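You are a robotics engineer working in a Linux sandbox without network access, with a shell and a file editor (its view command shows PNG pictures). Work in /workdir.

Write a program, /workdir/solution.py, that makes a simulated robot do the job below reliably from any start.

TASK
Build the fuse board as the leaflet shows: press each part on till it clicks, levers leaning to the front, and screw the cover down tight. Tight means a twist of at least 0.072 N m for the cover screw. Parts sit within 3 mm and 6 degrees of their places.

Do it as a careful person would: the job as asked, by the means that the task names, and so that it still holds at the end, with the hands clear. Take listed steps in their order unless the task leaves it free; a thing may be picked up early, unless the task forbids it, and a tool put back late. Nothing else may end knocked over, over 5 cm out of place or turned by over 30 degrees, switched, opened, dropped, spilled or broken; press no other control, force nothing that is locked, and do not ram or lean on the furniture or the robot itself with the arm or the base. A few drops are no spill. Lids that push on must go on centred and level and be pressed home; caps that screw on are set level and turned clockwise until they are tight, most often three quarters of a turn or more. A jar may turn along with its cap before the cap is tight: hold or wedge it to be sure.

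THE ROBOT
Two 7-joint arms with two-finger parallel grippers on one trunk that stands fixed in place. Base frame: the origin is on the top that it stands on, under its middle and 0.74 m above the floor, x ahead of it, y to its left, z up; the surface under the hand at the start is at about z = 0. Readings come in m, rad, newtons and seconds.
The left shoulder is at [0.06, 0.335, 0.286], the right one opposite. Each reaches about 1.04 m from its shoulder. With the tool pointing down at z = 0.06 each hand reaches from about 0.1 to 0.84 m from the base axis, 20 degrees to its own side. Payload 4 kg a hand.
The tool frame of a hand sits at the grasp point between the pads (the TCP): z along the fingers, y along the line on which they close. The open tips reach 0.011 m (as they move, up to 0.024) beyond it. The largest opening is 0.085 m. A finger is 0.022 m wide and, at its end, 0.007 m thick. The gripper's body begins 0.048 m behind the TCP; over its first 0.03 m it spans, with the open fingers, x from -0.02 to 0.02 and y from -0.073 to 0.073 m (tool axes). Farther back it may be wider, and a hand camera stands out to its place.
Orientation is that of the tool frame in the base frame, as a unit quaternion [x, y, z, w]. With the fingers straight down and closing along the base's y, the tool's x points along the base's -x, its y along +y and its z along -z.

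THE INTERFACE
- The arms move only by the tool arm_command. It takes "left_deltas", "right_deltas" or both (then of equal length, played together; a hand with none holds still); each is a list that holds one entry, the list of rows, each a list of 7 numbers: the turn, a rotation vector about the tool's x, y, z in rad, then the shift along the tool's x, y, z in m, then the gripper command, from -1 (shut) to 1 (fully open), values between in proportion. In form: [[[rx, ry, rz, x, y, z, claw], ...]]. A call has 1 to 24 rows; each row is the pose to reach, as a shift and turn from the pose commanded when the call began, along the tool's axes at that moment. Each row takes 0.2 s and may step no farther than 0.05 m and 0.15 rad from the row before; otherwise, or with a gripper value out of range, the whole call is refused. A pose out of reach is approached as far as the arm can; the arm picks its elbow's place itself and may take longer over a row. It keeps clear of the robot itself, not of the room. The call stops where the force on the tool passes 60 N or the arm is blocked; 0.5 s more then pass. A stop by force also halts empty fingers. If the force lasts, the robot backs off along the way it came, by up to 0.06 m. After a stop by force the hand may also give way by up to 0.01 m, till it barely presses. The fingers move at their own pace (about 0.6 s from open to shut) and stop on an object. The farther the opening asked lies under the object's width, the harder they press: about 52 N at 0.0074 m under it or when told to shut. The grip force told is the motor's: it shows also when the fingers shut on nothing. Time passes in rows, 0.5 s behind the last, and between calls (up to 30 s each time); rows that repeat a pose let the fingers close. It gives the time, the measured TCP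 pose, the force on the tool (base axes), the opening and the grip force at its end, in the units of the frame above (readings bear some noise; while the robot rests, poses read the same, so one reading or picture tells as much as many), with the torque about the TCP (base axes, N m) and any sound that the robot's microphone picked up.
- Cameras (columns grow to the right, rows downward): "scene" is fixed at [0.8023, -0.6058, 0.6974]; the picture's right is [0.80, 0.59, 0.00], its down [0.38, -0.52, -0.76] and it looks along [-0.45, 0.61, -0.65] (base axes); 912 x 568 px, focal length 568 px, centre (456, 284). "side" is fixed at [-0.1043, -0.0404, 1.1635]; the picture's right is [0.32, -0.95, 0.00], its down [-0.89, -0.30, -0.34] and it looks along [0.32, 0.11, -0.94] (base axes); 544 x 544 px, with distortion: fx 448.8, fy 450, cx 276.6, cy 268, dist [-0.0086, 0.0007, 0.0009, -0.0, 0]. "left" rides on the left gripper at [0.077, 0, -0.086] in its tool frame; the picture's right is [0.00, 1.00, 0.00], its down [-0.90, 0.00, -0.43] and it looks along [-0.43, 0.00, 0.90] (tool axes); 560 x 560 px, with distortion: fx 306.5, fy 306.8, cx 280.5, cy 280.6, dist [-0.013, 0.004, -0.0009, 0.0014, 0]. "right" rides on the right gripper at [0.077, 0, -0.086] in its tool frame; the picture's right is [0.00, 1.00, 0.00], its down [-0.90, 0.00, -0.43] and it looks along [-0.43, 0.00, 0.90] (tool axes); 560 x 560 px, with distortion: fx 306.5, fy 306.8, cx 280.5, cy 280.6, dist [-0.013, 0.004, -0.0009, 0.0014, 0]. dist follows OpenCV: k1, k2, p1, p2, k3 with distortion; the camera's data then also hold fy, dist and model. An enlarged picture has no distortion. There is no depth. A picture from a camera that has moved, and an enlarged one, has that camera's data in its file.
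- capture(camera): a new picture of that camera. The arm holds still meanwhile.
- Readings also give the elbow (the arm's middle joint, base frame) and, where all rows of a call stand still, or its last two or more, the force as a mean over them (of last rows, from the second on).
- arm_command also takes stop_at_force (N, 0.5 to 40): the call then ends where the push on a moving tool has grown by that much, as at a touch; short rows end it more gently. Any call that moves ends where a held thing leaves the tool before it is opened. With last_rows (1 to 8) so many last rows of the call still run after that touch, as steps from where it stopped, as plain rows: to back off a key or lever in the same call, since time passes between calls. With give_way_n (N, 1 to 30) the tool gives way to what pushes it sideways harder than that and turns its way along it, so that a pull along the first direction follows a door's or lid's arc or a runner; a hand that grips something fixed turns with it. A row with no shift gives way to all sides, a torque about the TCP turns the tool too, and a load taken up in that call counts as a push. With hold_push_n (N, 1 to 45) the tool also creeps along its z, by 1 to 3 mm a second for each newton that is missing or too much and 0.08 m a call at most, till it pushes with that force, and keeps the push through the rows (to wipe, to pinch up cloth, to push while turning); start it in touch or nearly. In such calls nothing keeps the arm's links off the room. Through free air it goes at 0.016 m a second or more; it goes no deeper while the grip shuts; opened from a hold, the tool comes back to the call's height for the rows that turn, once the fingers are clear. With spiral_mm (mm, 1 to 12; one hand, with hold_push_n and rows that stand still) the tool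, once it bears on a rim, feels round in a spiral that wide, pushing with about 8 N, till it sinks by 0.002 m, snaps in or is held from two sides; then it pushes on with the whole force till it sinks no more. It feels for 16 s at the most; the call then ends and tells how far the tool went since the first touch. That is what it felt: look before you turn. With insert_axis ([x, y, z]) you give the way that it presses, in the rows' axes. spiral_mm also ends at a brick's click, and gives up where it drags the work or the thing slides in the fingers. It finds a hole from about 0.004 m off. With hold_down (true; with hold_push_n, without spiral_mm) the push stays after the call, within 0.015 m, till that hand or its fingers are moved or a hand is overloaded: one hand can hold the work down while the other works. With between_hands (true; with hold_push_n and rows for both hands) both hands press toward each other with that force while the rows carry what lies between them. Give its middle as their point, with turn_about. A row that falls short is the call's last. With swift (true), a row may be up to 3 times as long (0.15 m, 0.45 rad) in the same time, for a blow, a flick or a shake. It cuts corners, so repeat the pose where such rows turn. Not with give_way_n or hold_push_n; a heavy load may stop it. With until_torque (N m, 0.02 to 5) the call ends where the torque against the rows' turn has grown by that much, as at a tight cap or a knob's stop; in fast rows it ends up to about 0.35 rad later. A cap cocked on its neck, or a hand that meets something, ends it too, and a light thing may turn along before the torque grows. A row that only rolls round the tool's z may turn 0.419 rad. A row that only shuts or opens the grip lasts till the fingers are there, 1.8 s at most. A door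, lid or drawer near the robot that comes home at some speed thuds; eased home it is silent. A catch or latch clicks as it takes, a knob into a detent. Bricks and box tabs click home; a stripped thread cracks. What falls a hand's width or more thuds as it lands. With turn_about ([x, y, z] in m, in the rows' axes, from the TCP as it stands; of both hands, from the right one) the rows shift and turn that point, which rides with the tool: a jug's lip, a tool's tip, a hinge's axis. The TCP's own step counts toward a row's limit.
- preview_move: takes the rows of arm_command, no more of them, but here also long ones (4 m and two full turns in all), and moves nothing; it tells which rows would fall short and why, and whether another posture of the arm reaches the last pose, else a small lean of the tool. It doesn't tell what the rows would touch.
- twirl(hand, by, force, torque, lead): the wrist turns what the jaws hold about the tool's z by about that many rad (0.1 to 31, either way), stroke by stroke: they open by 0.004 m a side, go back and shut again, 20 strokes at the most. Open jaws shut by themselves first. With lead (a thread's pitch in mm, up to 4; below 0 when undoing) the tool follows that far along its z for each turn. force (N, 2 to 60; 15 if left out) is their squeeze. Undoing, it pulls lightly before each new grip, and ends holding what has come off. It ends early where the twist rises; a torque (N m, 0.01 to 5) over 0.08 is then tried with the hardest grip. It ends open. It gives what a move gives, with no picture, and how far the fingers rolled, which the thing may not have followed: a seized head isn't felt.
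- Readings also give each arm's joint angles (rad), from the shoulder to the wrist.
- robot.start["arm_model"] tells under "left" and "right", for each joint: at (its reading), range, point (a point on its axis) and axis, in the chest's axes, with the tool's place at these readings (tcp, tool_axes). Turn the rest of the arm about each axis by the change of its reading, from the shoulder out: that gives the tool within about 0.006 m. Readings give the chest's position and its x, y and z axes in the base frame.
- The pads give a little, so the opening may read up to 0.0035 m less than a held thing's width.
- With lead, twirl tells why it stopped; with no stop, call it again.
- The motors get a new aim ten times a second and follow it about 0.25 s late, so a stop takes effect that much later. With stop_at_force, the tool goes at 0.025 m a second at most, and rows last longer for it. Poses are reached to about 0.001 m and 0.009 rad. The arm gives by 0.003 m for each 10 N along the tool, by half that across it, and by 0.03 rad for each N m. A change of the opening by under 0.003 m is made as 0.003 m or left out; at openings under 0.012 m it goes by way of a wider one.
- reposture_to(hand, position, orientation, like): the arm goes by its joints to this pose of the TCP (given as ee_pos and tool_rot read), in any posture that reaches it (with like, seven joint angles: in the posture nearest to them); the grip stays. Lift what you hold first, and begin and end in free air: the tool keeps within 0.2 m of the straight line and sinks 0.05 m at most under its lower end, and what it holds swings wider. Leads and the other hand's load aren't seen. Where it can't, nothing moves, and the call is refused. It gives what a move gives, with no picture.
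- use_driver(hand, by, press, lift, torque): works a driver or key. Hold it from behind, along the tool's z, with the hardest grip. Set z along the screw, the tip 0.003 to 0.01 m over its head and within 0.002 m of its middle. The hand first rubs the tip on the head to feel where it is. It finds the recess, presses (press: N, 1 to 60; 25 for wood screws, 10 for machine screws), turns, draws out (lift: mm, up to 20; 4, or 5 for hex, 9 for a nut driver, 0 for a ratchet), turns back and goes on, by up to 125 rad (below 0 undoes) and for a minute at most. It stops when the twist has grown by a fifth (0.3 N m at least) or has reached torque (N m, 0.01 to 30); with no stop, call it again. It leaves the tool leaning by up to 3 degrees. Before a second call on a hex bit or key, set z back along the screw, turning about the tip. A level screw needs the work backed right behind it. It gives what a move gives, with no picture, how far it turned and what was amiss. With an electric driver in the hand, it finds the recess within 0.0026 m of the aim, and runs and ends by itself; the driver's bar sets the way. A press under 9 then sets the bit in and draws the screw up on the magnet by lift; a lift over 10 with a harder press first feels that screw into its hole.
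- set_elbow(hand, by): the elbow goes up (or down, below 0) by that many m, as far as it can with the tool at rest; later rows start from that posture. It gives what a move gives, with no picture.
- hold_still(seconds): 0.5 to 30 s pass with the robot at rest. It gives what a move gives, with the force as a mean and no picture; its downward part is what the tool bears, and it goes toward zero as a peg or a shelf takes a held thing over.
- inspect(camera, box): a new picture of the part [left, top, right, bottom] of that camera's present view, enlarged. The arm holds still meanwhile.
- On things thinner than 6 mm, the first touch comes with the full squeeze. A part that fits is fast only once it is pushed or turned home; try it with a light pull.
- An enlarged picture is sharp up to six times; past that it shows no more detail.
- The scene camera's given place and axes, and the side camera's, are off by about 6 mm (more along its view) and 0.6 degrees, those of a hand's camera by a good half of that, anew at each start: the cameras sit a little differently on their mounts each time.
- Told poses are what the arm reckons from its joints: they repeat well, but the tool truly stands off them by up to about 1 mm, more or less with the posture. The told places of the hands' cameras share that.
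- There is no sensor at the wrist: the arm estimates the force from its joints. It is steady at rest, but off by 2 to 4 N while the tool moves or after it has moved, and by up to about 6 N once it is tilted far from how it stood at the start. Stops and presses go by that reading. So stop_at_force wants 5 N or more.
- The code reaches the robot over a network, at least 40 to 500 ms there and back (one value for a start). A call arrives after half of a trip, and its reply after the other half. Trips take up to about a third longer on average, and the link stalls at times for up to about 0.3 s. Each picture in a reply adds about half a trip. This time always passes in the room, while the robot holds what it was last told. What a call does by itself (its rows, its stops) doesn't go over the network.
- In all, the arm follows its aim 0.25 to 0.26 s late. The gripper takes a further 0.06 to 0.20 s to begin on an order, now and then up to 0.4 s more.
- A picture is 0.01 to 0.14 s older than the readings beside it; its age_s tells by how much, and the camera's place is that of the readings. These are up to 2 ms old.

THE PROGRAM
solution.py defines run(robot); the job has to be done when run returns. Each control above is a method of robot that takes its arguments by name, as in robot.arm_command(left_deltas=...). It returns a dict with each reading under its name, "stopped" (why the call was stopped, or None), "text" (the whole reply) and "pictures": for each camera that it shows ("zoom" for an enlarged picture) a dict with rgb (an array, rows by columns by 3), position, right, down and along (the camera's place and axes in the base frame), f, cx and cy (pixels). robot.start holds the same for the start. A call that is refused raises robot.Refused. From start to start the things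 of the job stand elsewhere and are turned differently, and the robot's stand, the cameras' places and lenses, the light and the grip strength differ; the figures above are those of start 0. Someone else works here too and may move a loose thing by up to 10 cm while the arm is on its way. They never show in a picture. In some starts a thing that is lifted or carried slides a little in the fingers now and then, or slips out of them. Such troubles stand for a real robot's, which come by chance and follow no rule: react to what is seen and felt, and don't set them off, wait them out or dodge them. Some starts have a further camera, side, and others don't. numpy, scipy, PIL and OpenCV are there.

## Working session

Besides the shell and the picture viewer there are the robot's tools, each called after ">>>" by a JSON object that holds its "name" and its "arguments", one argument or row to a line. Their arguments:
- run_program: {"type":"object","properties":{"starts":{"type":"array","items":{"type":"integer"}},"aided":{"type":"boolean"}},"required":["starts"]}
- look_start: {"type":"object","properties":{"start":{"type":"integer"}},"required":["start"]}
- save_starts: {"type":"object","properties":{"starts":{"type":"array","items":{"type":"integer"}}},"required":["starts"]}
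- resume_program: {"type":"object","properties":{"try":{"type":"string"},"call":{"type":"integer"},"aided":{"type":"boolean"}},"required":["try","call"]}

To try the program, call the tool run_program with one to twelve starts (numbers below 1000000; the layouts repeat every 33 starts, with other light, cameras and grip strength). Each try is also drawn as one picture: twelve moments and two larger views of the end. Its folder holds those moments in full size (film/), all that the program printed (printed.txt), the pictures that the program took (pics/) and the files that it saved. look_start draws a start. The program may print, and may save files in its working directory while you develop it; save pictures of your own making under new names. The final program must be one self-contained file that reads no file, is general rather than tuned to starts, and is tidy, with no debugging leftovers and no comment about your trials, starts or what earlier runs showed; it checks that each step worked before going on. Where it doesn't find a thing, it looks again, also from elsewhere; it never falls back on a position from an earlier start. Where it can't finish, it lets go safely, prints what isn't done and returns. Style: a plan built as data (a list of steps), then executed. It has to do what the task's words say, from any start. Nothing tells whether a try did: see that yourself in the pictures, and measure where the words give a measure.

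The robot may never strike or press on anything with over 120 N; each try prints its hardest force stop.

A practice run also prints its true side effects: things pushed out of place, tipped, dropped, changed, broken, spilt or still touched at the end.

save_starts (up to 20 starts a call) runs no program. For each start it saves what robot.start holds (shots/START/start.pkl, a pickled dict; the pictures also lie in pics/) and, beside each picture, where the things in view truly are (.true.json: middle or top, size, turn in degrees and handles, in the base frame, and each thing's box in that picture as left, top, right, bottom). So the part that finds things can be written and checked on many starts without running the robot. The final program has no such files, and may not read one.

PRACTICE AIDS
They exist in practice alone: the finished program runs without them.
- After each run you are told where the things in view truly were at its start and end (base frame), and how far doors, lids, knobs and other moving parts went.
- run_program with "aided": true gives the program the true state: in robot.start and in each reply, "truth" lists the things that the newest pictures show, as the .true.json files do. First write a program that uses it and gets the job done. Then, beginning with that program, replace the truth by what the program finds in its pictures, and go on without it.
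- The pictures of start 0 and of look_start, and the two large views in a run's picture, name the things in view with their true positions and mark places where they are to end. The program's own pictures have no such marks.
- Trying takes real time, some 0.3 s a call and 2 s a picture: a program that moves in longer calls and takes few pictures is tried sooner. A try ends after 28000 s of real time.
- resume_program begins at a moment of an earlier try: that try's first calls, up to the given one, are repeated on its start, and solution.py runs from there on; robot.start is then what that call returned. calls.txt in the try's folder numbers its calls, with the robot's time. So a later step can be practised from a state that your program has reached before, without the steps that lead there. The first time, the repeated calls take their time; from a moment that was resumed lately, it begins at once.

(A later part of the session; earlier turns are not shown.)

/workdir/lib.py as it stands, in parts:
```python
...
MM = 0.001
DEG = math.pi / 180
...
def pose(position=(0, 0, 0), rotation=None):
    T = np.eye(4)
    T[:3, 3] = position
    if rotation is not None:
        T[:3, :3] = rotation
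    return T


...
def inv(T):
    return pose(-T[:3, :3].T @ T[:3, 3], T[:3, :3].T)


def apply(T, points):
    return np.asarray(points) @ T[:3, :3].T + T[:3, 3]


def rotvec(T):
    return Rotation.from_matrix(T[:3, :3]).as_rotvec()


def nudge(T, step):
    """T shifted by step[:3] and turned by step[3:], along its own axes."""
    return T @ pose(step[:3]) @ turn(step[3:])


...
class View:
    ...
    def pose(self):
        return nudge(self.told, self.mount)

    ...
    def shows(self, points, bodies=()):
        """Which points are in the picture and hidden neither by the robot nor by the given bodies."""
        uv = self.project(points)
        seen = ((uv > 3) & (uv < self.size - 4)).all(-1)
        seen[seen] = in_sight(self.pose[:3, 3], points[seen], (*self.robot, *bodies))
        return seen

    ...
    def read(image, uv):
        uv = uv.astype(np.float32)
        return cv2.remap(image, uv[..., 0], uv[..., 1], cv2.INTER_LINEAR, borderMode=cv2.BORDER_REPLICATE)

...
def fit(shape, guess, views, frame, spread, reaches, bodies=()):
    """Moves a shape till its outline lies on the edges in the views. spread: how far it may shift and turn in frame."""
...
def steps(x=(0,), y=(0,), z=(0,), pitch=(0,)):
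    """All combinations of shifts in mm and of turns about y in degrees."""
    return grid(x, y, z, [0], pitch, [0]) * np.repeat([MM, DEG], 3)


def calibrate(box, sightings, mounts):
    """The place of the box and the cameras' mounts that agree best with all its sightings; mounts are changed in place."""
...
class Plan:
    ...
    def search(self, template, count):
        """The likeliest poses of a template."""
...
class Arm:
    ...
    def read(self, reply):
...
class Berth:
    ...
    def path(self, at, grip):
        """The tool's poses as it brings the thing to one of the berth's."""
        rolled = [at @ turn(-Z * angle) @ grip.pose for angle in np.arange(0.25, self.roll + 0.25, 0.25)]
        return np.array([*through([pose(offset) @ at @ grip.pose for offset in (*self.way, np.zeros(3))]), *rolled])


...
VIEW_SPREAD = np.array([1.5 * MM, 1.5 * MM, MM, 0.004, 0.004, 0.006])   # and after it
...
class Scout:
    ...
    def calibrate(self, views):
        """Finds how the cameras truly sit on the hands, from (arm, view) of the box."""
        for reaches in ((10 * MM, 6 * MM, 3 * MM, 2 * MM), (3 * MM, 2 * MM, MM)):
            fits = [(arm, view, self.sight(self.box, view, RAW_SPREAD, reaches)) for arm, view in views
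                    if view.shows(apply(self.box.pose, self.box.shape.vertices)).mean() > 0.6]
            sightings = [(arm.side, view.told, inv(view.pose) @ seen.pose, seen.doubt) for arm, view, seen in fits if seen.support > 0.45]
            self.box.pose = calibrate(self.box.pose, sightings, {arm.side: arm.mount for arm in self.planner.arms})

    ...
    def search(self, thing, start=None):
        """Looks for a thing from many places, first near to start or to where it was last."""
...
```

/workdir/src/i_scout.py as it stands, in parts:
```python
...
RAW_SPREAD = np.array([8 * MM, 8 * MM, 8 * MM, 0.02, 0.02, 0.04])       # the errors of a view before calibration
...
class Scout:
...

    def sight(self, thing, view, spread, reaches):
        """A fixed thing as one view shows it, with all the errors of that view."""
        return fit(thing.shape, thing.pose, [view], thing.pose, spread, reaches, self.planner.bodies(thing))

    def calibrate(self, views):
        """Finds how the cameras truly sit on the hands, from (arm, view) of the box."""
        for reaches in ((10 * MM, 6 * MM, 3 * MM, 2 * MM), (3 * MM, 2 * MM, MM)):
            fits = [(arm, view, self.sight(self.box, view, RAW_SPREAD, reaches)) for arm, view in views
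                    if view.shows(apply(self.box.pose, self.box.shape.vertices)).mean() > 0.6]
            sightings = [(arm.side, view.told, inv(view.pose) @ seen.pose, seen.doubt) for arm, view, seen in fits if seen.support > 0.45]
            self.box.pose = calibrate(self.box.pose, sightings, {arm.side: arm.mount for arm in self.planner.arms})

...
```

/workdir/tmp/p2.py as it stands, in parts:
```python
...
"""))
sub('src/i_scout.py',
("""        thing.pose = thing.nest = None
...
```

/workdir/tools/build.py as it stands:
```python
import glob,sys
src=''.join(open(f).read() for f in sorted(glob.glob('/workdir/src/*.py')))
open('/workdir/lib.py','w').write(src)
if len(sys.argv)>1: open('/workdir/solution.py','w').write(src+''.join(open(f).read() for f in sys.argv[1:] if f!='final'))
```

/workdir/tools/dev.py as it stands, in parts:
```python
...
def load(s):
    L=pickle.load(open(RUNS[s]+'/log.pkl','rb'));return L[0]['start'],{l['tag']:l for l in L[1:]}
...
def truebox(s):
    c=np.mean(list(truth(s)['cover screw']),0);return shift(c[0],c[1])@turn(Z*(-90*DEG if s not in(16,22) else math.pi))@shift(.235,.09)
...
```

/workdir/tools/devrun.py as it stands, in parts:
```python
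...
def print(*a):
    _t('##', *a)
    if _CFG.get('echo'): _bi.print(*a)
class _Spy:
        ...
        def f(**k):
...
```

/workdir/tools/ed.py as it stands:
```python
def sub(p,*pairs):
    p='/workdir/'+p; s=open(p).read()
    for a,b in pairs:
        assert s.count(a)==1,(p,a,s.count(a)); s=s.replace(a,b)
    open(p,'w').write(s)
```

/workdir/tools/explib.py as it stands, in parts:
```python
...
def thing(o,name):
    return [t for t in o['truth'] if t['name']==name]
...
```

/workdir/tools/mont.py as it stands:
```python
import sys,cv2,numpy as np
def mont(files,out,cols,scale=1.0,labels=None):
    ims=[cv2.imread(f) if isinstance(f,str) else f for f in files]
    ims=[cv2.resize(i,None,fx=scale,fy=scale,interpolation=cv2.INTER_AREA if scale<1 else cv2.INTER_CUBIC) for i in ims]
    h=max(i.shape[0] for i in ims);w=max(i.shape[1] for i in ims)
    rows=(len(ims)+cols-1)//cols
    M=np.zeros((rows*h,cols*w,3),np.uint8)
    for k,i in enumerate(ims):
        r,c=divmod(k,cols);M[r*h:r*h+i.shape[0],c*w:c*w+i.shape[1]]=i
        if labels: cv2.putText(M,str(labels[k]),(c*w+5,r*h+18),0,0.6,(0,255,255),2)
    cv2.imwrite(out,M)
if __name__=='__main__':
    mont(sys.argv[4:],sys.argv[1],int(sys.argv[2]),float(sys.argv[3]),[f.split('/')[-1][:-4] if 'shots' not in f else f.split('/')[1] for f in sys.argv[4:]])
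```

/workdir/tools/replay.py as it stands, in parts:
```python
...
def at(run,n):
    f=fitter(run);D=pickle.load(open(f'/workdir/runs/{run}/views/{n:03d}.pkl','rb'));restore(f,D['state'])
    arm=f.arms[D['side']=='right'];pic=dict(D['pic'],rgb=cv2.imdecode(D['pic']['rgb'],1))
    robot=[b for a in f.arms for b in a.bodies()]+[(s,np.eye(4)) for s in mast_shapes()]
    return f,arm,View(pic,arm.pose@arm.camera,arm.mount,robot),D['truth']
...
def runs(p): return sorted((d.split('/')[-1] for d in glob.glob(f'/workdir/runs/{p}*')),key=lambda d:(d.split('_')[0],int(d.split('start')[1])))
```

```bash
cd /workdir && cat src/d_vision_search.py src/e_things.py
```

```text
# ---------------------------------------------------------------- finding things on the bench

WOOD = np.array([0.17, -0.28])
HUES = {"blue": (-0.3, 0.52), "green": (-0.5, -0.46), "purple": (0.33, 0.55), "red": (0.75, -0.02), "orange": (0.56, -0.56),
        "yellow": (0.17, -0.95), "brass": (0.18, -0.7), "copper": (0.42, -0.48)}
SHADES = {"white": (0, 0, 0.2, 2), "paper": (0.03, -0.04, -0.3, 2), "grey": (0, 0, -0.15, 0.4), "steel": (0.03, -0.05, -0.1, 2),
          "dark": (0.02, -0.02, -2, -0.15), "black": (0.02, -0.02, -3, -0.05), "cream": (0.12, -0.28, 0.25, 2), "timber": (0.19, -0.32, 0, 0.5),
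          "glare": (0.02, -0.08, 0.5, 3), "metal": (0.04, -0.08, -3, 3)}
BENCH = np.array([[-0.2, -0.75], [1.2, 0.9]])


def tints(view):
    """For each pixel its hue against a neutral grey, and its brightness against the wood around it."""
    hue, light = view.shade[..., [0, 2]] - view.shade[..., 1:2], view.shade.mean(2)
    wood = np.array([0.2, -0.33])
    for width in (0.09, 0.06, 0.04):
        share = np.exp(-0.5 * ((hue[::4, ::4] - wood) ** 2).sum(2) / width ** 2) * (light[::4, ::4] > 4)
        wood = (np.tensordot(share, hue[::4, ::4], 2) + 50 * wood) / (share.sum() + 50)
    around = [cv2.GaussianBlur(share * weight, (0, 0), 7) + 0.02 * (share * weight).mean() + 1e-6 * guess
              for weight, guess in ((light[::4, ::4], light.mean()), (1, 1))]
    return np.dstack([hue - wood + WOOD, light - cv2.resize(around[0] / around[1], light.shape[::-1])]).astype(np.float32)


def likeness(tint, colour):
    """How much tints look like a colour, from 0 to 1."""
    if colour in HUES:
        hue = np.float32(HUES[colour])
        strength = np.clip(tint[..., :2] @ (hue / (hue @ hue)), 0.75, 2.5)
        miss = (tint[..., :2] - strength[..., None] * hue) / (0.14 * strength[..., None])
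        return np.maximum(np.exp(-0.5 * (miss[..., 0] ** 2 + miss[..., 1] ** 2)), 0.5 * likeness(tint, "glare") if colour == "brass" else 0)
    red, blue, darkest, brightest = SHADES[colour]
    miss = ((tint[..., 0] - red) ** 2 + (tint[..., 1] - blue) ** 2) / 0.11 ** 2
    return np.exp(-0.5 * (miss + ((tint[..., 2] - np.clip(tint[..., 2], darkest, brightest)) / 0.13) ** 2))


def faded(tint, colour):
    """Where glare or shadow may have made a colour into these tints."""
    return tint[..., 2] > 0.1 if colour in HUES else np.linalg.norm(tint[..., :2] - WOOD / 2, axis=-1) < 0.25


class Template:
    """How a shape looks from above in one of its resting poses: spots of colour and bits of edge."""

    def __init__(self, shape, rest, badge):
        self.shape, self.rest, self.badge = shape, rest, badge
        self.cell = (1 if shape.radius < 0.02 else 2.5 if shape.radius < 0.08 else 4 if shape.radius < 0.2 else 8) * MM
        corners = apply(rest, shape.vertices)
        self.reach = np.linalg.norm(corners[:, :2], axis=1).max()
        ticks = np.arange(-self.reach, self.reach, self.cell / 2)
        eye, targets = apply(inv(rest), Z), apply(inv(rest), grid(ticks, ticks, [0]))
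        depth, face = shape.cast(eye, targets)
        self.spots = {}
        for colour in sorted(set(shape.colours[face]) & {*HUES, *SHADES}):
            mask = ((shape.colours[face] == colour) & (shape.planes[face, :3] @ rest[2, :3] > 0.4)).reshape(len(ticks), -1)
            inward = cv2.distanceTransform(mask.astype(np.uint8), cv2.DIST_L2, 3).ravel()
            core = np.flatnonzero(inward >= max(min(2, inward.max()), 0.5))
            if len(core):
                core = np.random.default_rng(0).permutation(core)[:16]
                self.spots[colour] = eye + depth[core, None] * (targets[core] - eye)
        points, along, weight = shape.outline(eye, 2 * self.cell)
        along = along @ rest[:3, :3].T
        weight = np.cumsum(weight * np.linalg.norm(along[:, :2], axis=1))
        picks = np.searchsorted(weight, np.linspace(0, weight[-1], 50)[1:-1])
        self.rim, self.slant = points[picks], np.arctan2(along[picks, 1], along[picks, 0])

    def tone(self, T, view, bodies, familiar):
        """For each colour, the likeness of the picture at its spots that show. A familiar thing may be in bad light."""
        found = {}
        for colour, spots in self.spots.items():
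            seen = view.shows(spots := apply(T, spots), [(self.shape, T), *bodies])
            if seen.any():
                tint = view.read(view.tints, view.project(spots[seen])[None])[0]
                found[colour] = np.maximum(likeness(tint, colour), 0.4 * familiar * faded(tint, colour))
        return found


class Plan:
    """A view redrawn from straight above, for any height over the bench."""

    def __init__(self, view, cell, middle, span, bodies):
        self.view, self.cell, self.layers, self.maps = view, cell, {}, {}
        self.corner, self.size = middle[:2] - span, np.full(2, 4 * math.ceil(span / cell / 2))
        blur = 0.3 * cell / view.grain(middle)
        self.tints, self.shade = (cv2.GaussianBlur(image, (0, 0), blur) for image in (view.tints, view.shade))
        self.vacant = self.spread(lambda points: np.all([shape.beyond(apply(inv(T), points)) > 0 for shape, T in bodies]
                                                        + [np.ones(len(points))], axis=0), 5 * MM) > 0.5

    def spread(self, function, height):
        """A smooth function of points, over the whole plan."""
        ticks = (np.arange(self.size[0] // 4) * 4 + 1.5) * self.cell
        values = function(grid(self.corner[0] + ticks, self.corner[1] + ticks, [height]))
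        return cv2.resize(values.reshape(len(ticks), len(ticks), -1).astype(np.float32), None, fx=4, fy=4)

    def layer(self, level):
        if level not in self.layers:
            uv, seen = (self.spread(function, level * self.cell) for function in (self.view.project, self.view.shows))
            shade = self.view.read(self.shade, uv)
            dx, dy = (cv2.Sobel(shade, -1, *order, scale=1 / 8) for order in ((0, 1), (1, 0)))
            xx, yy, xy = (cv2.transform(a * b, np.ones((1, 3))) for a, b in ((dx, dx), (dy, dy), (dx, dy)))
            total = xx + yy + 4 * EDGE_SLOPE ** 2
            self.layers[level] = self.view.read(self.tints, uv), (yy - xx) / total, -2 * xy / total, seen > 0.9
        return self.layers[level]

    def evidence(self, level, feature, border):
        """A map, from 0 to 255, for a colour or for edges of one slant, given in eighths of a half turn."""
        if (key := (level, feature, border)) not in self.maps:
            tint, straight, skew, seen = self.layer(level)
            value = likeness(tint, feature) if isinstance(feature, str) else \
                straight * math.cos(feature * math.pi / 4) + skew * math.sin(feature * math.pi / 4)
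            self.maps[key] = np.pad((255 * np.where(seen, value, 0.25)).astype(np.int16), border, constant_values=64)
        return self.maps[key]

    def search(self, template, count):
        """The likeliest poses of a template."""
        border = 16 * math.ceil(template.reach / self.cell / 16 + 0.1)
        yaws = np.linspace(0, 2 * math.pi, 4 * math.ceil(template.reach / self.cell * 0.8), endpoint=False)

        def total(points, features, T):
            cells = np.round(apply(T, points) / self.cell).astype(int)
            added = np.zeros(self.size, np.int16)
            for (i, j, level), feature in zip(cells, features):
                added += self.evidence(level, feature, border)[border + i:, border + j:][:self.size[0], :self.size[1]]
            return added * np.float32(1 / 255 / len(cells))

        scores = []
        for yaw in yaws:
            T = turn(Z * yaw) @ template.rest
            colour = sum(total(spots, itertools.repeat(colour), T) for colour, spots in template.spots.items())
            scores.append(colour / len(template.spots) + 1.5 * total(template.rim, np.round((template.slant + yaw) * 8 / math.pi).astype(int) % 8, T))
        scores, poses, clear = np.array(scores) * self.vacant, [], max(3, int(0.3 * template.reach / self.cell))
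        for _ in range(count):
            k, i, j = np.unravel_index(scores.argmax(), scores.shape)
            if scores[k, i, j] < 0.75:
                break
            poses.append(shift(*self.corner + self.cell * np.array([i, j])) @ turn(Z * yaws[k]) @ template.rest)
            scores[np.abs(wrap(yaws - yaws[k])) < 0.6, max(i - clear, 0):i + clear + 1, max(j - clear, 0):j + clear + 1] = 0
        return poses


@dataclass
class Sighting:
    grade: float
    pose: np.ndarray
    template: Template
    shown: float


def examine(template, guess, views, bodies, reach=3 * MM, familiar=True):
    """Fits a thing that rests on the bench to the views that show it, and grades how well they bear it out."""
    middle = apply(guess, template.shape.middle)
    shown = [view.shows(apply(guess, template.rim[::3]), bodies).mean() for view in views]
    ranks = np.argsort([-share ** 2 / view.grain(middle) for share, view in zip(shown, views)])[:3]
    views = [views[i] for i in ranks if shown[i] > max(0.2, 0.6 * max(shown))]
    spread = np.array([reach, reach, 0, 0, 0, reach / template.shape.radius])
    result = fit(template.shape, guess, views, pose(middle), spread, (reach, reach / 2), bodies)
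    tones = [template.tone(result.pose, view, bodies, familiar) for view in views]
    means = {colour: np.concatenate(values).mean() + 0.03 for colour in template.spots if (values := [t[colour] for t in tones if colour in t])}
    tone = math.prod(means.values()) ** (1 / len(means)) if means else 0.0
    if template.badge in template.spots:
        tone *= math.sqrt(means.get(template.badge, 0.6 if familiar else 0.1))
    return Sighting(result.support * math.sqrt(tone), result.pose, template, max(shown))


# ---------------------------------------------------------------- the things, how they lie and how they can be held

UPRIGHT = np.eye(4)
HALF_TURN = turn(Z * math.pi)
ROUND = [turn(Z * angle * DEG) for angle in range(0, 360, 15)]


@dataclass
class Grip:
    pose: np.ndarray                # the tool in the frame of the thing
    width: int                      # mm between the pads when they hold
    ready: int                      # mm between them before and after
    cost: float


@dataclass(eq=False)
class Thing:
    name: str
    shape: Shape
    rests: list                     # the ways in which it usually lies on the bench
    grips: list = field(default_factory=list)
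    tumbles: list = ()              # the ways in which it may lie after a fall
    badge: str = None               # the colour that tells it from its likes
    bulk: Shape = None              # what to keep clear of, where that is more than its shape
    mass: float = 0.0               # kg, where it matters
    pose: np.ndarray = None
    loose: bool = True
    part: bool = True               # of the fuse board, so that it needn't stay where it is
    seen: Sighting = None           # how it was last found on the bench
    home: np.ndarray = None         # where it lay when it was first picked up
    nest: tuple = None              # the thing in which it stands, and its pose in that

    @cached_property
    def templates(self):
        return [Template(self.shape, rest, self.badge) for rest in (*self.rests, *self.tumbles)]

    def template_at(self, at):
        """The template for the way up that the thing has at a pose, or None."""
        return next((template for template in self.templates if at[2, :3] @ template.rest[2, :3] > 0.9), None)

    def reversed(self, at):
        """A pose with front and back swapped."""
        return at @ pose(self.shape.middle) @ HALF_TURN @ pose(-self.shape.middle)

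    @property
    def small(self):
        """Whether it shows well only in enlarged pictures."""
        return self.shape.radius < 0.02

    @property
    def middle(self):
        return apply(self.pose, self.shape.middle)


def grips(tip, closing, approach, leans, width, spare, cost=0.0):
    """Grips whose fingertips reach down to tip (mm), leaning both ways about the closing axis, the camera on either side."""
    found = []
    for lean, k in itertools.product(sorted({*leans, *(-lean for lean in leans)}), (1, -1)):
        z = spin(closing, lean * DEG) @ approach
        aside = z - (z @ approach) * approach
        place = tip + 12 * aside - 9.5 * np.linalg.norm(aside) * approach - fingertip(width) * z
        found.append(Grip(pose(place * MM, np.column_stack([np.cross(k * closing, z), k * closing, z])),
                          width, width + spare, cost + (lean / 50) ** 2))
    return found


def lying(shape, axis, degrees):
    """The pose of a shape that is tipped about an axis and lies on the bench, its middle over the origin."""
    tipped = turn(axis * degrees * DEG) @ pose(-shape.middle)
    return raised(tipped, -shape.lowest(tipped))


def module(name, colour):
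    shape, width = module_shape(colour), SLOTS[colour][1]
    nose = [grip for x in (0, -6, 6) for grip in grips((x, 0, 52.5), Y, -Z, range(0, 91, 15), 45, 15, abs(x) / 20)]
    sides = [grip for approach in spin(X, np.arange(8) * 45 * DEG) @ Z
             for grip in grips((0, 0, 36) + 5 * approach, X, approach, (0,), width * PITCH, 15, 1.5)]
    ends = [grip for y in (-35, 35) for k in (-1, 1) for grip in grips((k * (shape.high[0] / MM - 4), y, 25), Z, k * X, (0,), 50, 15, 2.5)]
    flat, endwise = ([lying(shape, axis, k * 90) for k in (-1, 1)] for axis in (Y, X))
    rests, tumbles = ([UPRIGHT, *flat], endwise) if width > 1 else ([UPRIGHT], flat + endwise)
    return Thing(name, shape, rests, nose + sides + ends, tumbles, colour)


def bar(name, colour):
    shape = bar_shape(colour)
    brass = [grip for x in (0, -8, 8, -16, 16) for grip in grips((x, 0, 18.3), Y, -Z, (0, 15), 9, 20, abs(x) / 30)]
    side = [grip for x in (-28, 28) for k in (-1, 1) for grip in grips((x, -5.5 * k, 12.2), Z, -k * Y, (0, 20, 40), 25, 20)]
    base = [grip for x in (-26, 26) for grip in grips((x, 0, 11), Y, Z, (0, 20), 16, 18, 1)]
    return Thing(name, shape, [lying(shape, X, 90)], brass + side + base, [UPRIGHT, lying(shape, X, 180)], colour)


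def busbar():
    shape = busbar_shape()
    top = [grip for x in (0, -18, 18) for grip in grips((x, -9.85, 11), Y, -Z, (0, 15, 30, 42, 53, 62), 10, 10, abs(x) / 20)]
    edge = [grip for x in (-36, 36) for grip in grips((x, -12.5, 9.5), Z, -Y, (0, 20), 19, 16, 1)]
    under = [grip for x in (-36, 36) for grip in grips((x, -9.85, 6.5), Y, Z, (0, 20), 10, 10, 1)]
    return Thing("busbar", shape, [UPRIGHT], top + edge + under, [lying(shape, X, 90), lying(shape, X, 180)])


def cover():
    rim = [grip for x in (0, -20, 20) for grip in grips((x, RAIL_Y, 39), Y, -Z, range(0, 61, 15), 56, 18, abs(x) / 20)]
    return Thing("cover", cover_shape(), [UPRIGHT], rim, mass=0.42)


def screw(name, holder, x):
    shape = screw_shape()
    head = [replace(grip, pose=spun @ grip.pose) for spun in ROUND[:12] for grip in grips((0, 0, 14), Y, -Z, (0, 15, 30, 45), 9, 13)]
    aslant = [grip for spare in (13, 5) for grip in grips((-2, 0, 18), Y, -X, (35, 45, 55, 65), 9, spare, 2 - spare / 13)]
    return Thing(name, shape, [], head + aslant, [lying(shape, -Y, 83), UPRIGHT], nest=(holder, shift(x * MM, 0, 6 * MM)))


def driver():
    across = [replace(grip, pose=turn(Z * roll * DEG) @ grip.pose) for roll in (0, -10, 10, -20, 20)
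              for grip in grips((abs(roll) / 4 - 8, 0, 116), Y, -X, (0, 20, 40), 26, 11, abs(roll) / 25)]
    behind = grips((0, 0, 148), Y, -Z, (0,), 33, 22)
    return Thing("screwdriver", driver_shape(), [shift(z=11.5 * MM) @ turn(-Y * 86 * DEG) @ shift(z=-102 * MM)], across + behind, part=False)
```

```bash
cd /workdir && cat tools/ed.py && python - <<'E'
import sys; sys.path.insert(0,'tools')
from ed import sub
sub('src/i_scout.py',
('''    def sight(self, thing, view, spread, reaches):
        """A fixed thing as one view shows it, with all the errors of that view."""
        return fit(thing.shape, thing.pose, [view], thing.pose, spread, reaches, self.planner.bodies(thing))
''','''    def sight(self, thing, view, spread, reaches, aside=(0,)):
        """A fixed thing as one view shows it, with all the errors of that view: the best of the fits that start so many mm aside."""
        starts, bodies = [nudge(thing.pose, step) for step in steps(x=aside, y=aside)], self.planner.bodies(thing)
        return max((fit(thing.shape, start, [view], start, spread, reaches, bodies) for start in starts), key=lambda seen: seen.support)
'''),
('''        for reaches in ((10 * MM, 6 * MM, 3 * MM, 2 * MM), (3 * MM, 2 * MM, MM)):
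            fits = [(arm, view, self.sight(self.box, view, RAW_SPREAD, reaches)) for arm, view in views''',
'''        for reaches, aside in (((10, 6, 3, 2), (0, -8, 8)), ((3, 2, 1), (0, -3, 3)), ((2, 1), (0,))):
            fits = [(arm, view, self.sight(self.box, view, RAW_SPREAD, np.array(reaches) * MM, aside)) for arm, view in views'''))
E
cat tools/dev.py | head -30; cat tools/devrun.py; ls runs | tail -40
```

```text
def sub(p,*pairs):
    p='/workdir/'+p; s=open(p).read()
    for a,b in pairs:
        assert s.count(a)==1,(p,a,s.count(a)); s=s.replace(a,b)
    open(p,'w').write(s)
import sys,os,pickle,json,glob,time
sys.path[:0]=['/workdir','/workdir/tools']
os.environ['OMP_NUM_THREADS']=os.environ['OPENBLAS_NUM_THREADS']='1'
os.system('python /workdir/tools/build.py')
from lib import *
from mont import mont
np.set_printoptions(precision=2,suppress=True,linewidth=180)
RUNS={int(d.split('start')[1]):d for d in glob.glob('/workdir/runs/01[78]_start*')}
def load(s):
    L=pickle.load(open(RUNS[s]+'/log.pkl','rb'));return L[0]['start'],{l['tag']:l for l in L[1:]}
def truth(s):
    th={}
    ts=[t for f in glob.glob(f'/workdir/shots/{s}/pics/*.true.json') for t in json.load(open(f))['things']]
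    if s in RUNS: ts+=[t for l in load(s)[1].values() for t in l['truth']]
    for t in ts:
        n=t['name']
        if n=='leaflet' and t['centre'][0]>0.8: continue
        if n=='cover screw': th.setdefault(n,{})[tuple(t['centre'])]=t
        else: th[n]=t
    return th
def draw(v,bodies,scale=1,crop=None,bodies2=()):
    im=cv2.resize(v.picture['rgb'][:,:,::-1].copy(),None,fx=scale,fy=scale,interpolation=cv2.INTER_CUBIC)
    for bs,col in ((bodies,(255,0,255)),(bodies2,(255,255,0))):
      for S,T in bs:
        P=S.outline(apply(inv(T),v.pose[:3,3]),max(0.0005,v.grain(apply(T,S.middle))*3/scale))[0]
        if not len(P): continue
        for u,w in (v.project(apply(T,P))+0.5)*scale-0.5:
            if abs(u)<5000 and abs(w)<5000: cv2.circle(im,(int(u*16),int(w*16)),8,col,-1,cv2.LINE_AA,4)
    if crop is not None:
        P,h=crop;u,w=((v.project(np.asarray(P))+0.5)*scale).astype(int);im=cv2.copyMakeBorder(im,h,h,h,h,0)


# ================================================================ development harness
import pickle as _pk, time as _tm, os as _os, sys as _sys, traceback as _tb, builtins as _bi, resource as _rs
_CFG = eval(open('/workdir/tmp/cfg.txt').read())
_LOG = open('trace.txt', 'w'); _ST = dict(calls=0, t=0.0, pic=None, truth={}, fitter=None); _VIEWS = []
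np.set_printoptions(precision=1, suppress=True, linewidth=200)
def _t(*a): _bi.print(f"[{_ST['calls']} {_ST['t']:.0f}s]", *a, file=_LOG, flush=True)
def print(*a):
    _t('##', *a)
    if _CFG.get('echo'): _bi.print(*a)
class _Spy:
    def __init__(s, r): s.r, s.Refused, s.start = r, r.Refused, r.start
    def __getattr__(s, n):
        def f(**k):
            _ST['calls'] += 1
            o = getattr(s.r, n)(**k); _ST['t'] = o.get('time_s', _ST['t'])
            for t in o.get('truth') or []: _ST['truth'][t['name']] = t
            side = k.get('hand') or k.get('camera') or ('left' if 'left_deltas' in k else 'right')
            if side not in ('left', 'right'): return o
            _ST.setdefault('tz', []).append(o.get(side + '_wrist_torque', [0] * 3)[2])
            rows = k.get(side + '_deltas', [[]])[0]
            extra = [l for l in o['text'].split('\n') if not l.startswith(('left_', 'right_', 'chest', 'time_s', 'left j', 'right j'))]
            if n not in ('capture', 'inspect'):
                _t(' ', side[0], n.replace('arm_command', 'mv'), len(rows), {a: b for a, b in k.items() if a not in ('left_deltas', 'right_deltas', 'hand', 'position', 'orientation', 'like')} or '',
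                   np.array(o[side + '_ee_pos']) * 1000, 'F', np.array(o[side + '_ft_force']), 'op %.1f' % (o[side + '_opening'] * 1000), 'g', o[side + '_gripper_force'], *(['Tz %.2f' % o[side + '_wrist_torque'][2]] if 'hold_push_n' in k else []),
                   *(['q', np.array(o[side + '_joint angles'])] if len(rows) > 6 and not k.get('stop_at_force') or not rows else []), *extra)
            return o
        return f
def _wrap(cls, name, after):
    old = getattr(cls, name)
    def new(self, *a, **k):
        t = _tm.process_time(); r = old(self, *a, **k); after(self, r, _tm.process_time() - t, *a, **k); return r
    setattr(cls, name, new)
def _state(f):
    return dict(things={t.name: (t.pose, t.loose, t.seen and (t.seen.grade, next(i for i, x in enumerate(t.templates) if x is t.seen.template), t.seen.shown), t.nest is not None, t.home) for t in f.planner.things},
                arms=[(a.mount.copy(), a.load and a.load.name, a.grip and vars(a.grip), a.claw, a.pose, a.q, a.opening) for a in f.arms], bench=f.planner.bench,
                fix=[(s.vertices, T) for s, T in f.planner.fixtures[2:]], calls=_ST['calls'], extra={k: v for k, v in vars(f).items() if isinstance(v, (dict, set)) and k != 'things'})
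def _restore(f, S):
    for t in f.planner.things:
        t.pose, t.loose, s, nest, t.home = S['things'][t.name]; t.nest = t.nest if nest else None
        t.seen = s and Sighting(s[0], t.pose, t.templates[s[1]], s[2])
    for a, (m, load, grip, claw, *_) in zip(f.arms, S['arms']):
        a.mount[:] = m; a.claw = claw; a.load = load and f.things[load]; a.grip = grip and Grip(**grip)
    f.planner.bench = S['bench']; f.planner.fixtures += [(Shape([('', v)]), T) for v, T in S['fix']]; _ST['calls'] = S['calls']; vars(f).update(S.get('extra', {}))
def _looked(self, v, dt, arm, *a, **k):
    _t('  look', arm.side, len(_VIEWS)); _VIEWS.append(0)
    pic = dict(v.picture, rgb=cv2.imencode('.png', v.picture['rgb'])[1])
    _pk.dump(dict(pic=pic, side=arm.side, state=_state(_ST['fitter']), truth=dict(_ST['truth'])), open('views/%03d.pkl' % (len(_VIEWS) - 1), 'wb'))
def _found(self, r, dt, things, *a, **k): _t('  find %.1fs' % dt, *[f"{t.name}:{t.seen.grade:.2f}@{t.middle * 1000}" if t in r else t.name + ':NONE' for t in things])
def _sensed(self, r, dt, arm, *a, **k):
    near = min(arm.load.grips, key=lambda g: np.dot(gap(g.pose, arm.grip.pose), (1, .03))); D = inv(near.pose @ shift(z=.02)) @ arm.grip.pose @ shift(z=.02)
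    _t('  in hand %.1fs' % dt, arm.load.name, 'support %.2f' % r, D[:3, 3] * 1000, rotvec(D) / DEG)
_wrap(Scout, 'look', _looked); _wrap(Scout, 'find', _found); _wrap(Scout, 'sense_load', _sensed)
_wrap(Scout, 'anchor', lambda s, r, dt, v, t: _ST.setdefault('anch', []).append('None' if r is None else str((apply(r, t.middle) - t.middle) @ t.pose[:3, :3] * 1000)))
_oldinit = Landing.__init__
def _init(self, *a, **k): _ST['L'] = self; _oldinit(self, *a, **k); _t('  helper', self.helper and (self.helper.side, (self.helper.pose[:3, 2] @ self.target[:3, :3]).round(1)))
Landing.__init__ = _init
def _gauged(s, r, dt, thing, views, anchor, holder=None):
    T = _ST['L'].target if 'L' in _ST else thing.pose; B = s.box.pose[:3, :3]; tr = _ST['truth'].get(_TN.get(thing.name, thing.name))
    _t('  gauge' if holder else '## seat', '%.2f' % r.support, (r.pose - T)[:3, 3] @ B * 1000, rotvec(r.pose @ inv(T)) @ B / DEG, 'anch', *_ST.pop('anch', []),
       *(['true', (tr['centre'] - apply(T, thing.shape.middle)) @ B * 1000] if tr else []))
_TN = {'green bar': 'green terminal bar', 'blue bar': 'blue terminal bar', 'isolator': 'main isolator', 'blank': 'blank module', 'cover': 'fuse board cover', 'screwdriver': 'green screwdriver'}
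_wrap(Scout, 'gauge', _gauged)
_wrap(Scout, 'sight', lambda s, r, dt, t, v, sp, *a: sp[2] == 0 and _t('  sight', t.name, '%.2f' % r.support))
_wrap(Scout, 'centre', lambda s, r, dt, *a: _t('  centre', r[0][:3, 3] * 1000, '%.2f' % r[1]))
_wrap(Winder, 'stroke', lambda s, r, dt, *a: _t('  stroke %.0f' % (r[0] / DEG), r[1], 'seats', len(s.seats), 'tip', (s.tip - s.head) * 1000, 'head', round((s.head[2] - s.top) * 1000, 1), 'recess', (s.recess() - s.head)[:2] * 1000))
_wrap(Winder, 'push', lambda s, r, dt, n: n > 2 and _t('  landed', (s.tip - s.head) * 1000))
_wrap(Winder, 'wind', lambda s, r, dt, *a: _t('## wound', len(s.twists), 'max %.2f' % (max(_ST['tz'][-4:]) - np.median(s.twists))))
_wrap(Scout, 'calibrate', lambda s, r, dt, *a: _t('  cal', s.box.pose[:2, 3] * 1000, *[a.mount * 1000 for a in s.planner.arms]))
_wrap(Planner, 'route', lambda s, r, dt, *a: (r is None or dt > 1.5) and _t('  route %.1fs' % dt, 'NONE' if r is None else len(r)))
_wrap(Hands, 'approach', lambda s, r, dt, *a: _t('  approach %.1fs' % dt, r and (r[0].side, r[1].width, round(r[1].cost, 2), round(math.degrees(math.acos(min(1, -r[0].pose[2, 2])))))))
_carry = carry_out
def run(robot):
    _os.makedirs('views', exist_ok=True); t0 = _tm.time(); spy = _Spy(robot); first = 0; start = int(_os.getcwd().split('start')[-1])
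    if 'resume' in _CFG:
        d, first = _CFG['resume']; spy.start = {**_pk.load(open(f'/workdir/runs/{d}/start.pkl', 'rb')), **{k: v for k, v in robot.start.items() if k != 'pictures'}}
    _pk.dump(_pk.load(open(f'/workdir/runs/{d}/start.pkl', 'rb')) if first else dict(robot.start), open('start.pkl', 'wb'))
    f = _ST['fitter'] = Fitter(spy, make_things()); plan = make_plan(); snags = 0
    if first:
        o = _pk.load(open('start.pkl', 'rb'))
        for a in f.arms: a.camera = Arm(type('R', (), dict(start=o)), a.side).camera
        _restore(f, _pk.load(open(f'/workdir/runs/{d}/state{first}.pkl', 'rb')))
    try:
        if 'exp' in _CFG: return experiment(f, robot)
        for i, (label, action, arguments) in enumerate(plan):
            if i < first: continue
            _pk.dump(_state(f), open(f'state{i}.pkl', 'wb'))
            if i not in _CFG.get('steps', range(99)): continue
            if i >= _CFG.get('until', 99): break
            print('STEP', i, label); _carry(f, action, arguments)
        _t('## END')
    except Stuck as e:
        _t('## STUCK', e); _bi.print('STUCK', e)
        if hasattr(f, 'give_up'): f.give_up()
    except Exception: _t('## CRASH', _tb.format_exc()); _bi.print('CRASH')
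    _t('## cpu %.0f wall %.0f mem %d' % (_tm.process_time(), _tm.time() - t0, _rs.getrusage(0).ru_maxrss // 1024))
024_start6
025_start0
026_start0
027_start0
028_start0
029_start0
030_start0
031_start0
032_start0
033_start0
034_start0
035_start0
036_start0
037_start0
038_start0
039_start0
040_start0
041_start0
042_start0
042_start1
042_start16
042_start2
043_start1
043_start10
043_start13
043_start14
043_start16
043_start22
043_start4
043_start6
044_start4
045_start4
046_start11
046_start12
046_start22
046_start3
046_start5
046_start7
046_start8
046_start9
```

```bash
cd /workdir && cat > tmp/d12.py <<'E'
import sys; sys.path.insert(0,'/workdir/tools')
from replay import *
import re
for run in runs('046')+runs('043'):
    st=int(run.split('start')[1])
    tr=open(f'/workdir/runs/{run}/trace.txt').read()
    n=len(re.findall(r'  look ',tr.split('  cal ')[0]))
    if not n: continue
    V=[at(run,k)[1:3] for k in range(n)]; f=at(run,n-1)[0]; S=f.scout
    p0=f.box.pose.copy(); t=time.time()
    for a in f.arms: a.mount[:]=0
    S.calibrate(V)
    print(run,n,'guess',(p0-truebox(st))[:2,3]*1000,'cal',(f.box.pose-truebox(st))[:2,3]*1000,'%.2f'%(rotvec(f.box.pose@inv(truebox(st)))[2]/DEG),*[(a.mount*1000).round(1) for a in f.arms],'%.1fs'%(time.time()-t))
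    print('    ',re.search(r'  cal .*',tr)[0],' sup',[round(S.sight(f.box,v,VIEW_SPREAD,(2*MM,MM)).support,2) for a,v in V if v.shows(apply(f.box.pose,f.box.shape.vertices)).mean()>0.6])
E
python tmp/d12.py
```

```text
Traceback (most recent call last):
  File "/workdir/tmp/d12.py", line 13, in <module>
    print(run,n,'guess',(p0-truebox(st))[:2,3]*1000,'cal',(f.box.pose-truebox(st))[:2,3]*1000,'%.2f'%(rotvec(f.box.pose@inv(truebox(st)))[2]/DEG),*[(a.mount*1000).round(1) for a in f.arms],'%.1fs'%(time.time()-t))
                            ~~~~~~~^^^^
  File "/workdir/tools/dev.py", line 35, in truebox
    c=np.mean(list(truth(s)['cover screw']),0);return shift(c[0],c[1])@turn(Z*(-90*DEG if s not in(16,22) else math.pi))@shift(.235,.09)
                   ~~~~~~~~^^^^^^^^^^^^^^^
KeyError: 'cover screw'
```

```bash
cd /workdir && sed -n 30,40p tools/dev.py; ls shots | tr '\n' ' '; python - <<'E'
import json,glob
for s in (3,11,22):
    for f in glob.glob(f'/workdir/shots/{s}/pics/*.true.json'):
        print(s,f,[t['name'] for t in json.load(open(f))['things']])
E
```

```text
        P,h=crop;u,w=((v.project(np.asarray(P))+0.5)*scale).astype(int);im=cv2.copyMakeBorder(im,h,h,h,h,0)
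        u=int(np.clip(u,0,560*scale));w=int(np.clip(w,0,560*scale));im=im[w:w+2*h,u:u+2*h].copy()
    return im
def xyz(T): return np.r_[T[:3,3]*1000,yaw_of(T)/DEG]
def truebox(s):
    c=np.mean(list(truth(s)['cover screw']),0);return shift(c[0],c[1])@turn(Z*(-90*DEG if s not in(16,22) else math.pi))@shift(.235,.09)
FING=Shape([block('',both(16),(k*42,k*75),(-90,12)) for k in(-1,1)]+[block('',both(37),both(37),(-100,-48))])
def views(s,tags=None):
    box,M=pickle.load(open('/workdir/tmp/CAL.pkl','rb'))[s];st,L=load(s)
    return box,{t:View(l['pic'],M[l['side']].copy(),[(FING,pose(l['p'],l['R']))]) for t,l in L.items() if tags is None or t in tags}
NAMES={'blank module':'dark','green breaker':'green','yellow breaker':'yellow','grey breaker':'grey','blue breaker':'blue','purple breaker':'purple','earth leakage trip':'black','surge module':'orange','main isolator':'red'}
0 1 10 11 12 13 14 15 16 17 18 19 2 20 21 22 23 24 25 26 27 28 29 3 30 31 32 33 34 35 36 37 38 39 4 5 6 7 8 9 3 /workdir/shots/3/pics/000_side.true.json ['fuse board cover', 'blank module', 'green breaker', 'yellow breaker', 'grey breaker', 'blue breaker', 'purple breaker', 'earth leakage trip', 'surge module', 'main isolator', 'busbar', 'green terminal bar', 'blue terminal bar', 'leaflet', 'green screwdriver']
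3 /workdir/shots/3/pics/000_scene.true.json ['fuse board cover', 'blank module', 'green breaker', 'yellow breaker', 'grey breaker', 'blue breaker', 'purple breaker', 'earth leakage trip', 'surge module', 'main isolator', 'busbar', 'green terminal bar', 'blue terminal bar', 'leaflet', 'green screwdriver']
3 /workdir/shots/3/pics/000_right.true.json ['fuse board cover', 'blank module', 'green breaker', 'yellow breaker', 'grey breaker', 'blue breaker', 'purple breaker', 'earth leakage trip', 'surge module', 'main isolator', 'busbar', 'green terminal bar', 'blue terminal bar', 'leaflet', 'green screwdriver']
3 /workdir/shots/3/pics/000_left.true.json ['fuse board cover', 'blank module', 'green breaker', 'yellow breaker', 'grey breaker', 'blue breaker', 'purple breaker', 'earth leakage trip', 'surge module', 'main isolator', 'busbar', 'green terminal bar', 'blue terminal bar', 'leaflet', 'green screwdriver']
11 /workdir/shots/11/pics/000_side.true.json ['fuse board cover', 'blank module', 'green breaker', 'yellow breaker', 'grey breaker', 'blue breaker', 'purple breaker', 'earth leakage trip', 'surge module', 'main isolator', 'busbar', 'green terminal bar', 'blue terminal bar', 'cover screw', 'cover screw', 'green screwdriver']
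11 /workdir/shots/11/pics/000_scene.true.json ['fuse board cover', 'blank module', 'green breaker', 'yellow breaker', 'grey breaker', 'blue breaker', 'purple breaker', 'earth leakage trip', 'surge module', 'main isolator', 'busbar', 'green terminal bar', 'blue terminal bar', 'cover screw', 'cover screw', 'green screwdriver']
11 /workdir/shots/11/pics/000_right.true.json ['fuse board cover', 'blank module', 'green breaker', 'yellow breaker', 'grey breaker', 'blue breaker', 'purple breaker', 'earth leakage trip', 'surge module', 'main isolator', 'busbar', 'green terminal bar', 'blue terminal bar', 'cover screw', 'cover screw', 'green screwdriver']
11 /workdir/shots/11/pics/000_left.true.json ['fuse board cover', 'blank module', 'green breaker', 'yellow breaker', 'grey breaker', 'blue breaker', 'purple breaker', 'earth leakage trip', 'surge module', 'main isolator', 'busbar', 'green terminal bar', 'blue terminal bar', 'cover screw', 'cover screw', 'green screwdriver']
22 /workdir/shots/22/pics/000_side.true.json ['fuse board cover', 'blank module', 'green breaker', 'yellow breaker', 'grey breaker', 'blue breaker', 'purple breaker', 'earth leakage trip', 'surge module', 'main isolator', 'busbar', 'green terminal bar', 'blue terminal bar', 'cover screw', 'cover screw', 'leaflet']
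22 /workdir/shots/22/pics/000_scene.true.json ['fuse board cover', 'blank module', 'green breaker', 'yellow breaker', 'grey breaker', 'blue breaker', 'purple breaker', 'earth leakage trip', 'surge module', 'main isolator', 'busbar', 'green terminal bar', 'blue terminal bar', 'cover screw', 'cover screw', 'leaflet']
22 /workdir/shots/22/pics/000_right.true.json ['fuse board cover', 'blank module', 'green breaker', 'yellow breaker', 'grey breaker', 'blue breaker', 'purple breaker', 'earth leakage trip', 'surge module', 'main isolator', 'busbar', 'green terminal bar', 'blue terminal bar', 'cover screw', 'cover screw', 'leaflet']
22 /workdir/shots/22/pics/000_left.true.json ['fuse board cover', 'blank module', 'green breaker', 'yellow breaker', 'grey breaker', 'blue breaker', 'purple breaker', 'earth leakage trip', 'surge module', 'main isolator', 'busbar', 'green terminal bar', 'blue terminal bar', 'cover screw', 'cover screw', 'leaflet']
```

```bash
cd /workdir && cat > tmp/d12.py <<'E'
import sys; sys.path.insert(0,'/workdir/tools')
from replay import *
import re
for run in runs('046')+runs('043'):
    st=int(run.split('start')[1])
    tr=open(f'/workdir/runs/{run}/trace.txt').read()
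    n=len(re.findall(r'  look ',tr.split('  cal ')[0]))
    if not n: continue
    V=[at(run,k)[1:3] for k in range(n)]; f=at(run,n-1)[0]; S=f.scout
    p0=f.box.pose.copy(); t=time.time()
    for a in f.arms: a.mount[:]=0
    S.calibrate(V)
    try: tb=truebox(st)
    except KeyError: tb=f.box.pose
    print(run,n,'guess',(p0-tb)[:2,3]*1000,'cal',f.box.pose[:2,3]*1000,(f.box.pose-tb)[:2,3]*1000,'%.2f'%(rotvec(f.box.pose@inv(tb))[2]/DEG),*[(a.mount*1000).round(1) for a in f.arms],'%.1fs'%(time.time()-t))
    print('    ',re.search(r'  cal .*',tr)[0],' sup',[round(float(S.sight(f.box,v,VIEW_SPREAD,(2*MM,MM)).support),2) for a,v in V if v.shows(apply(f.box.pose,f.box.shape.vertices)).mean()>0.6])
E
python tmp/d12.py
```

```text
046_start3 9 guess [-6.38 -0.19] cal [315.42 185.42] [0. 0.] 0.00 [ 1.9 -0.1 -2.8 11.4 -1.6  1.5] [-0.7 -0.6  1.2 -1.9 -3.   1.5] 39.5s
       cal [315.4 185.4] [ 1.9 -0.1 -2.8 11.4 -1.6  1.5] [-0.7 -0.6  1.2 -1.8 -3.   1.4]  sup [0.56, 0.69, 0.73, 0.81, 0.81, 0.8, 0.69, 0.71, 0.69]
046_start5 10 guess [-0.33 -1.32] cal [315.56  84.83] [0. 0.] 0.00 [ 1.5  0.5  2.   3.5 -1.2 -4. ] [ 2.   1.1 -2.   0.1  4.9 -9.1] 34.6s
       cal [315.6  84.8] [ 1.6  0.5  2.1  3.5 -1.7 -4.4] [ 2.   1.2 -2.   0.3  5.  -9.1]  sup [0.56, 0.6, 0.71, 0.72, 0.83, 0.83, 0.84, 0.69, 0.71, 0.69]
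046_start7 10 guess [-1.21  0.51] cal [315.49  85.18] [0.49 0.18] 0.03 [ 1.8  4.8 -4.8 -0.5  8.4 -0.3] [-1.7  1.9 -8.8  2.1  6.7  2. ] 29.4s
       cal [315.5  85. ] [ 4.1  5.4 -4.   2.4 -1.   0.1] [-1.8  1.5 -8.9  0.7  6.6  4. ]  sup [0.57, 0.63, 0.56, 0.57, 0.68, 0.67, 0.65, 0.7, 0.73, 0.68]
046_start8 9 guess [-0.19  4.02] cal [315.58  84.98] [ 0.58 -0.02] 0.12 [ 2.9  1.8  1.2  0.8  3.5 -4.7] [-3.7  0.5 -5.4  1.9  2.7 -1.4] 29.4s
       cal [315.6  85. ] [ 2.9  1.8  1.2  0.8  3.5 -4.7] [-3.8  0.5 -5.4  1.9  2.9 -1.3]  sup [0.56, 0.67, 0.65, 0.74, 0.79, 0.75, 0.69, 0.71, 0.66]
046_start9 9 guess [-1.19 -4.53] cal [315.64  85.  ] [-0.36  0.  ] 0.03 [ 3.2 -1.  -4.   1.2  1.4 -3.7] [-0.   1.3 -2.   4.1 -4.7  0.2] 29.5s
       cal [315.6  84.9] [ 3.2 -1.  -4.2  1.4  0.3 -0.6] [-0.2  1.1 -2.   3.3 -4.7  2. ]  sup [0.59, 0.61, 0.63, 0.75, 0.74, 0.72, 0.72, 0.74, 0.73]
046_start11 9 guess [ 0.81 -7.08] cal [315.35 185.39] [0.35 0.39] 0.00 [-7.  -3.5 -0.1 -4.1  2.1  3.2] [ 2.8 -0.3 -1.7 -7.8  2.8  2.5] 29.1s
       cal [311.6 180. ] [ 1.2 -1.8  0.6 -6.5 -6.3  2.9] [ -0.3  -3.4  -2.9 -12.2  -6.2  -2.4]  sup [0.69, 0.6, 0.62, 0.72, 0.73, 0.72, 0.8, 0.81, 0.81]
046_start12 9 guess [1.57 2.71] cal [315.96 184.77] [-0.04 -0.23] -0.03 [ 0.4  0.2 -3.4 -3.5  0.6 -4.4] [-0.2 -2.1 -6.   1.9 -1.5 -0.9] 30.7s
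       cal [316.  184.8] [ 0.3  0.2 -3.4 -3.6  0.9 -4.3] [-0.6 -2.2 -5.9  1.6 -0.3 -0.7]  sup [0.71, 0.64, 0.69, 0.79, 0.79, 0.78, 0.81, 0.82, 0.83]
046_start22 9 guess [-3.08 -1.43] cal [585.14 -15.74] [0.14 0.26] 0.12 [ 1.1  0.4  2.4  3.2 -4.8 -2.8] [-0.2  0.9 -3.4  5.  -3.7  1.8] 27.5s
       cal [585.1 -15.7] [ 1.1  0.4  2.4  3.2 -4.8 -2.8] [-0.2  0.9 -3.4  5.  -3.7  1.8]  sup [0.65, 0.65, 0.69, 0.71, 0.69, 0.74, 0.76, 0.74]Traceback (most recent call last):
  File "/workdir/tmp/d12.py", line 10, in <module>
    p0=f.box.pose.copy(); t=time.time()
       ^^^^^^^^^^^^^^^
AttributeError: 'NoneType' object has no attribute 'copy'
```

```bash
cd /workdir && grep -h "## cpu" runs/046*/trace.txt; free -m; echo "dict()" > tmp/cfg.txt; python tools/build.py tools/devrun.py; df -h /workdir | tail -1; du -sh runs
```

```text
[322 639s] ## cpu 105 wall 650 mem 336
[741 1676s] ## cpu 155 wall 1495 mem 337
[1302 2127s] ## cpu 267 wall 2387 mem 365
[1162 1987s] ## cpu 214 wall 2156 mem 336
[1229 2116s] ## cpu 301 wall 2376 mem 342
[1178 2014s] ## cpu 269 wall 2247 mem 366
[565 1138s] ## cpu 117 wall 1109 mem 336
[904 1269s] ## cpu 161 wall 1553 mem 331
               total        used        free      shared  buff/cache   available
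Mem:            3984         361        3321          13         546        3623
Swap:              0           0           0
/dev/vda        252G  6.1G   76G   8% /
4.3G	runs
```

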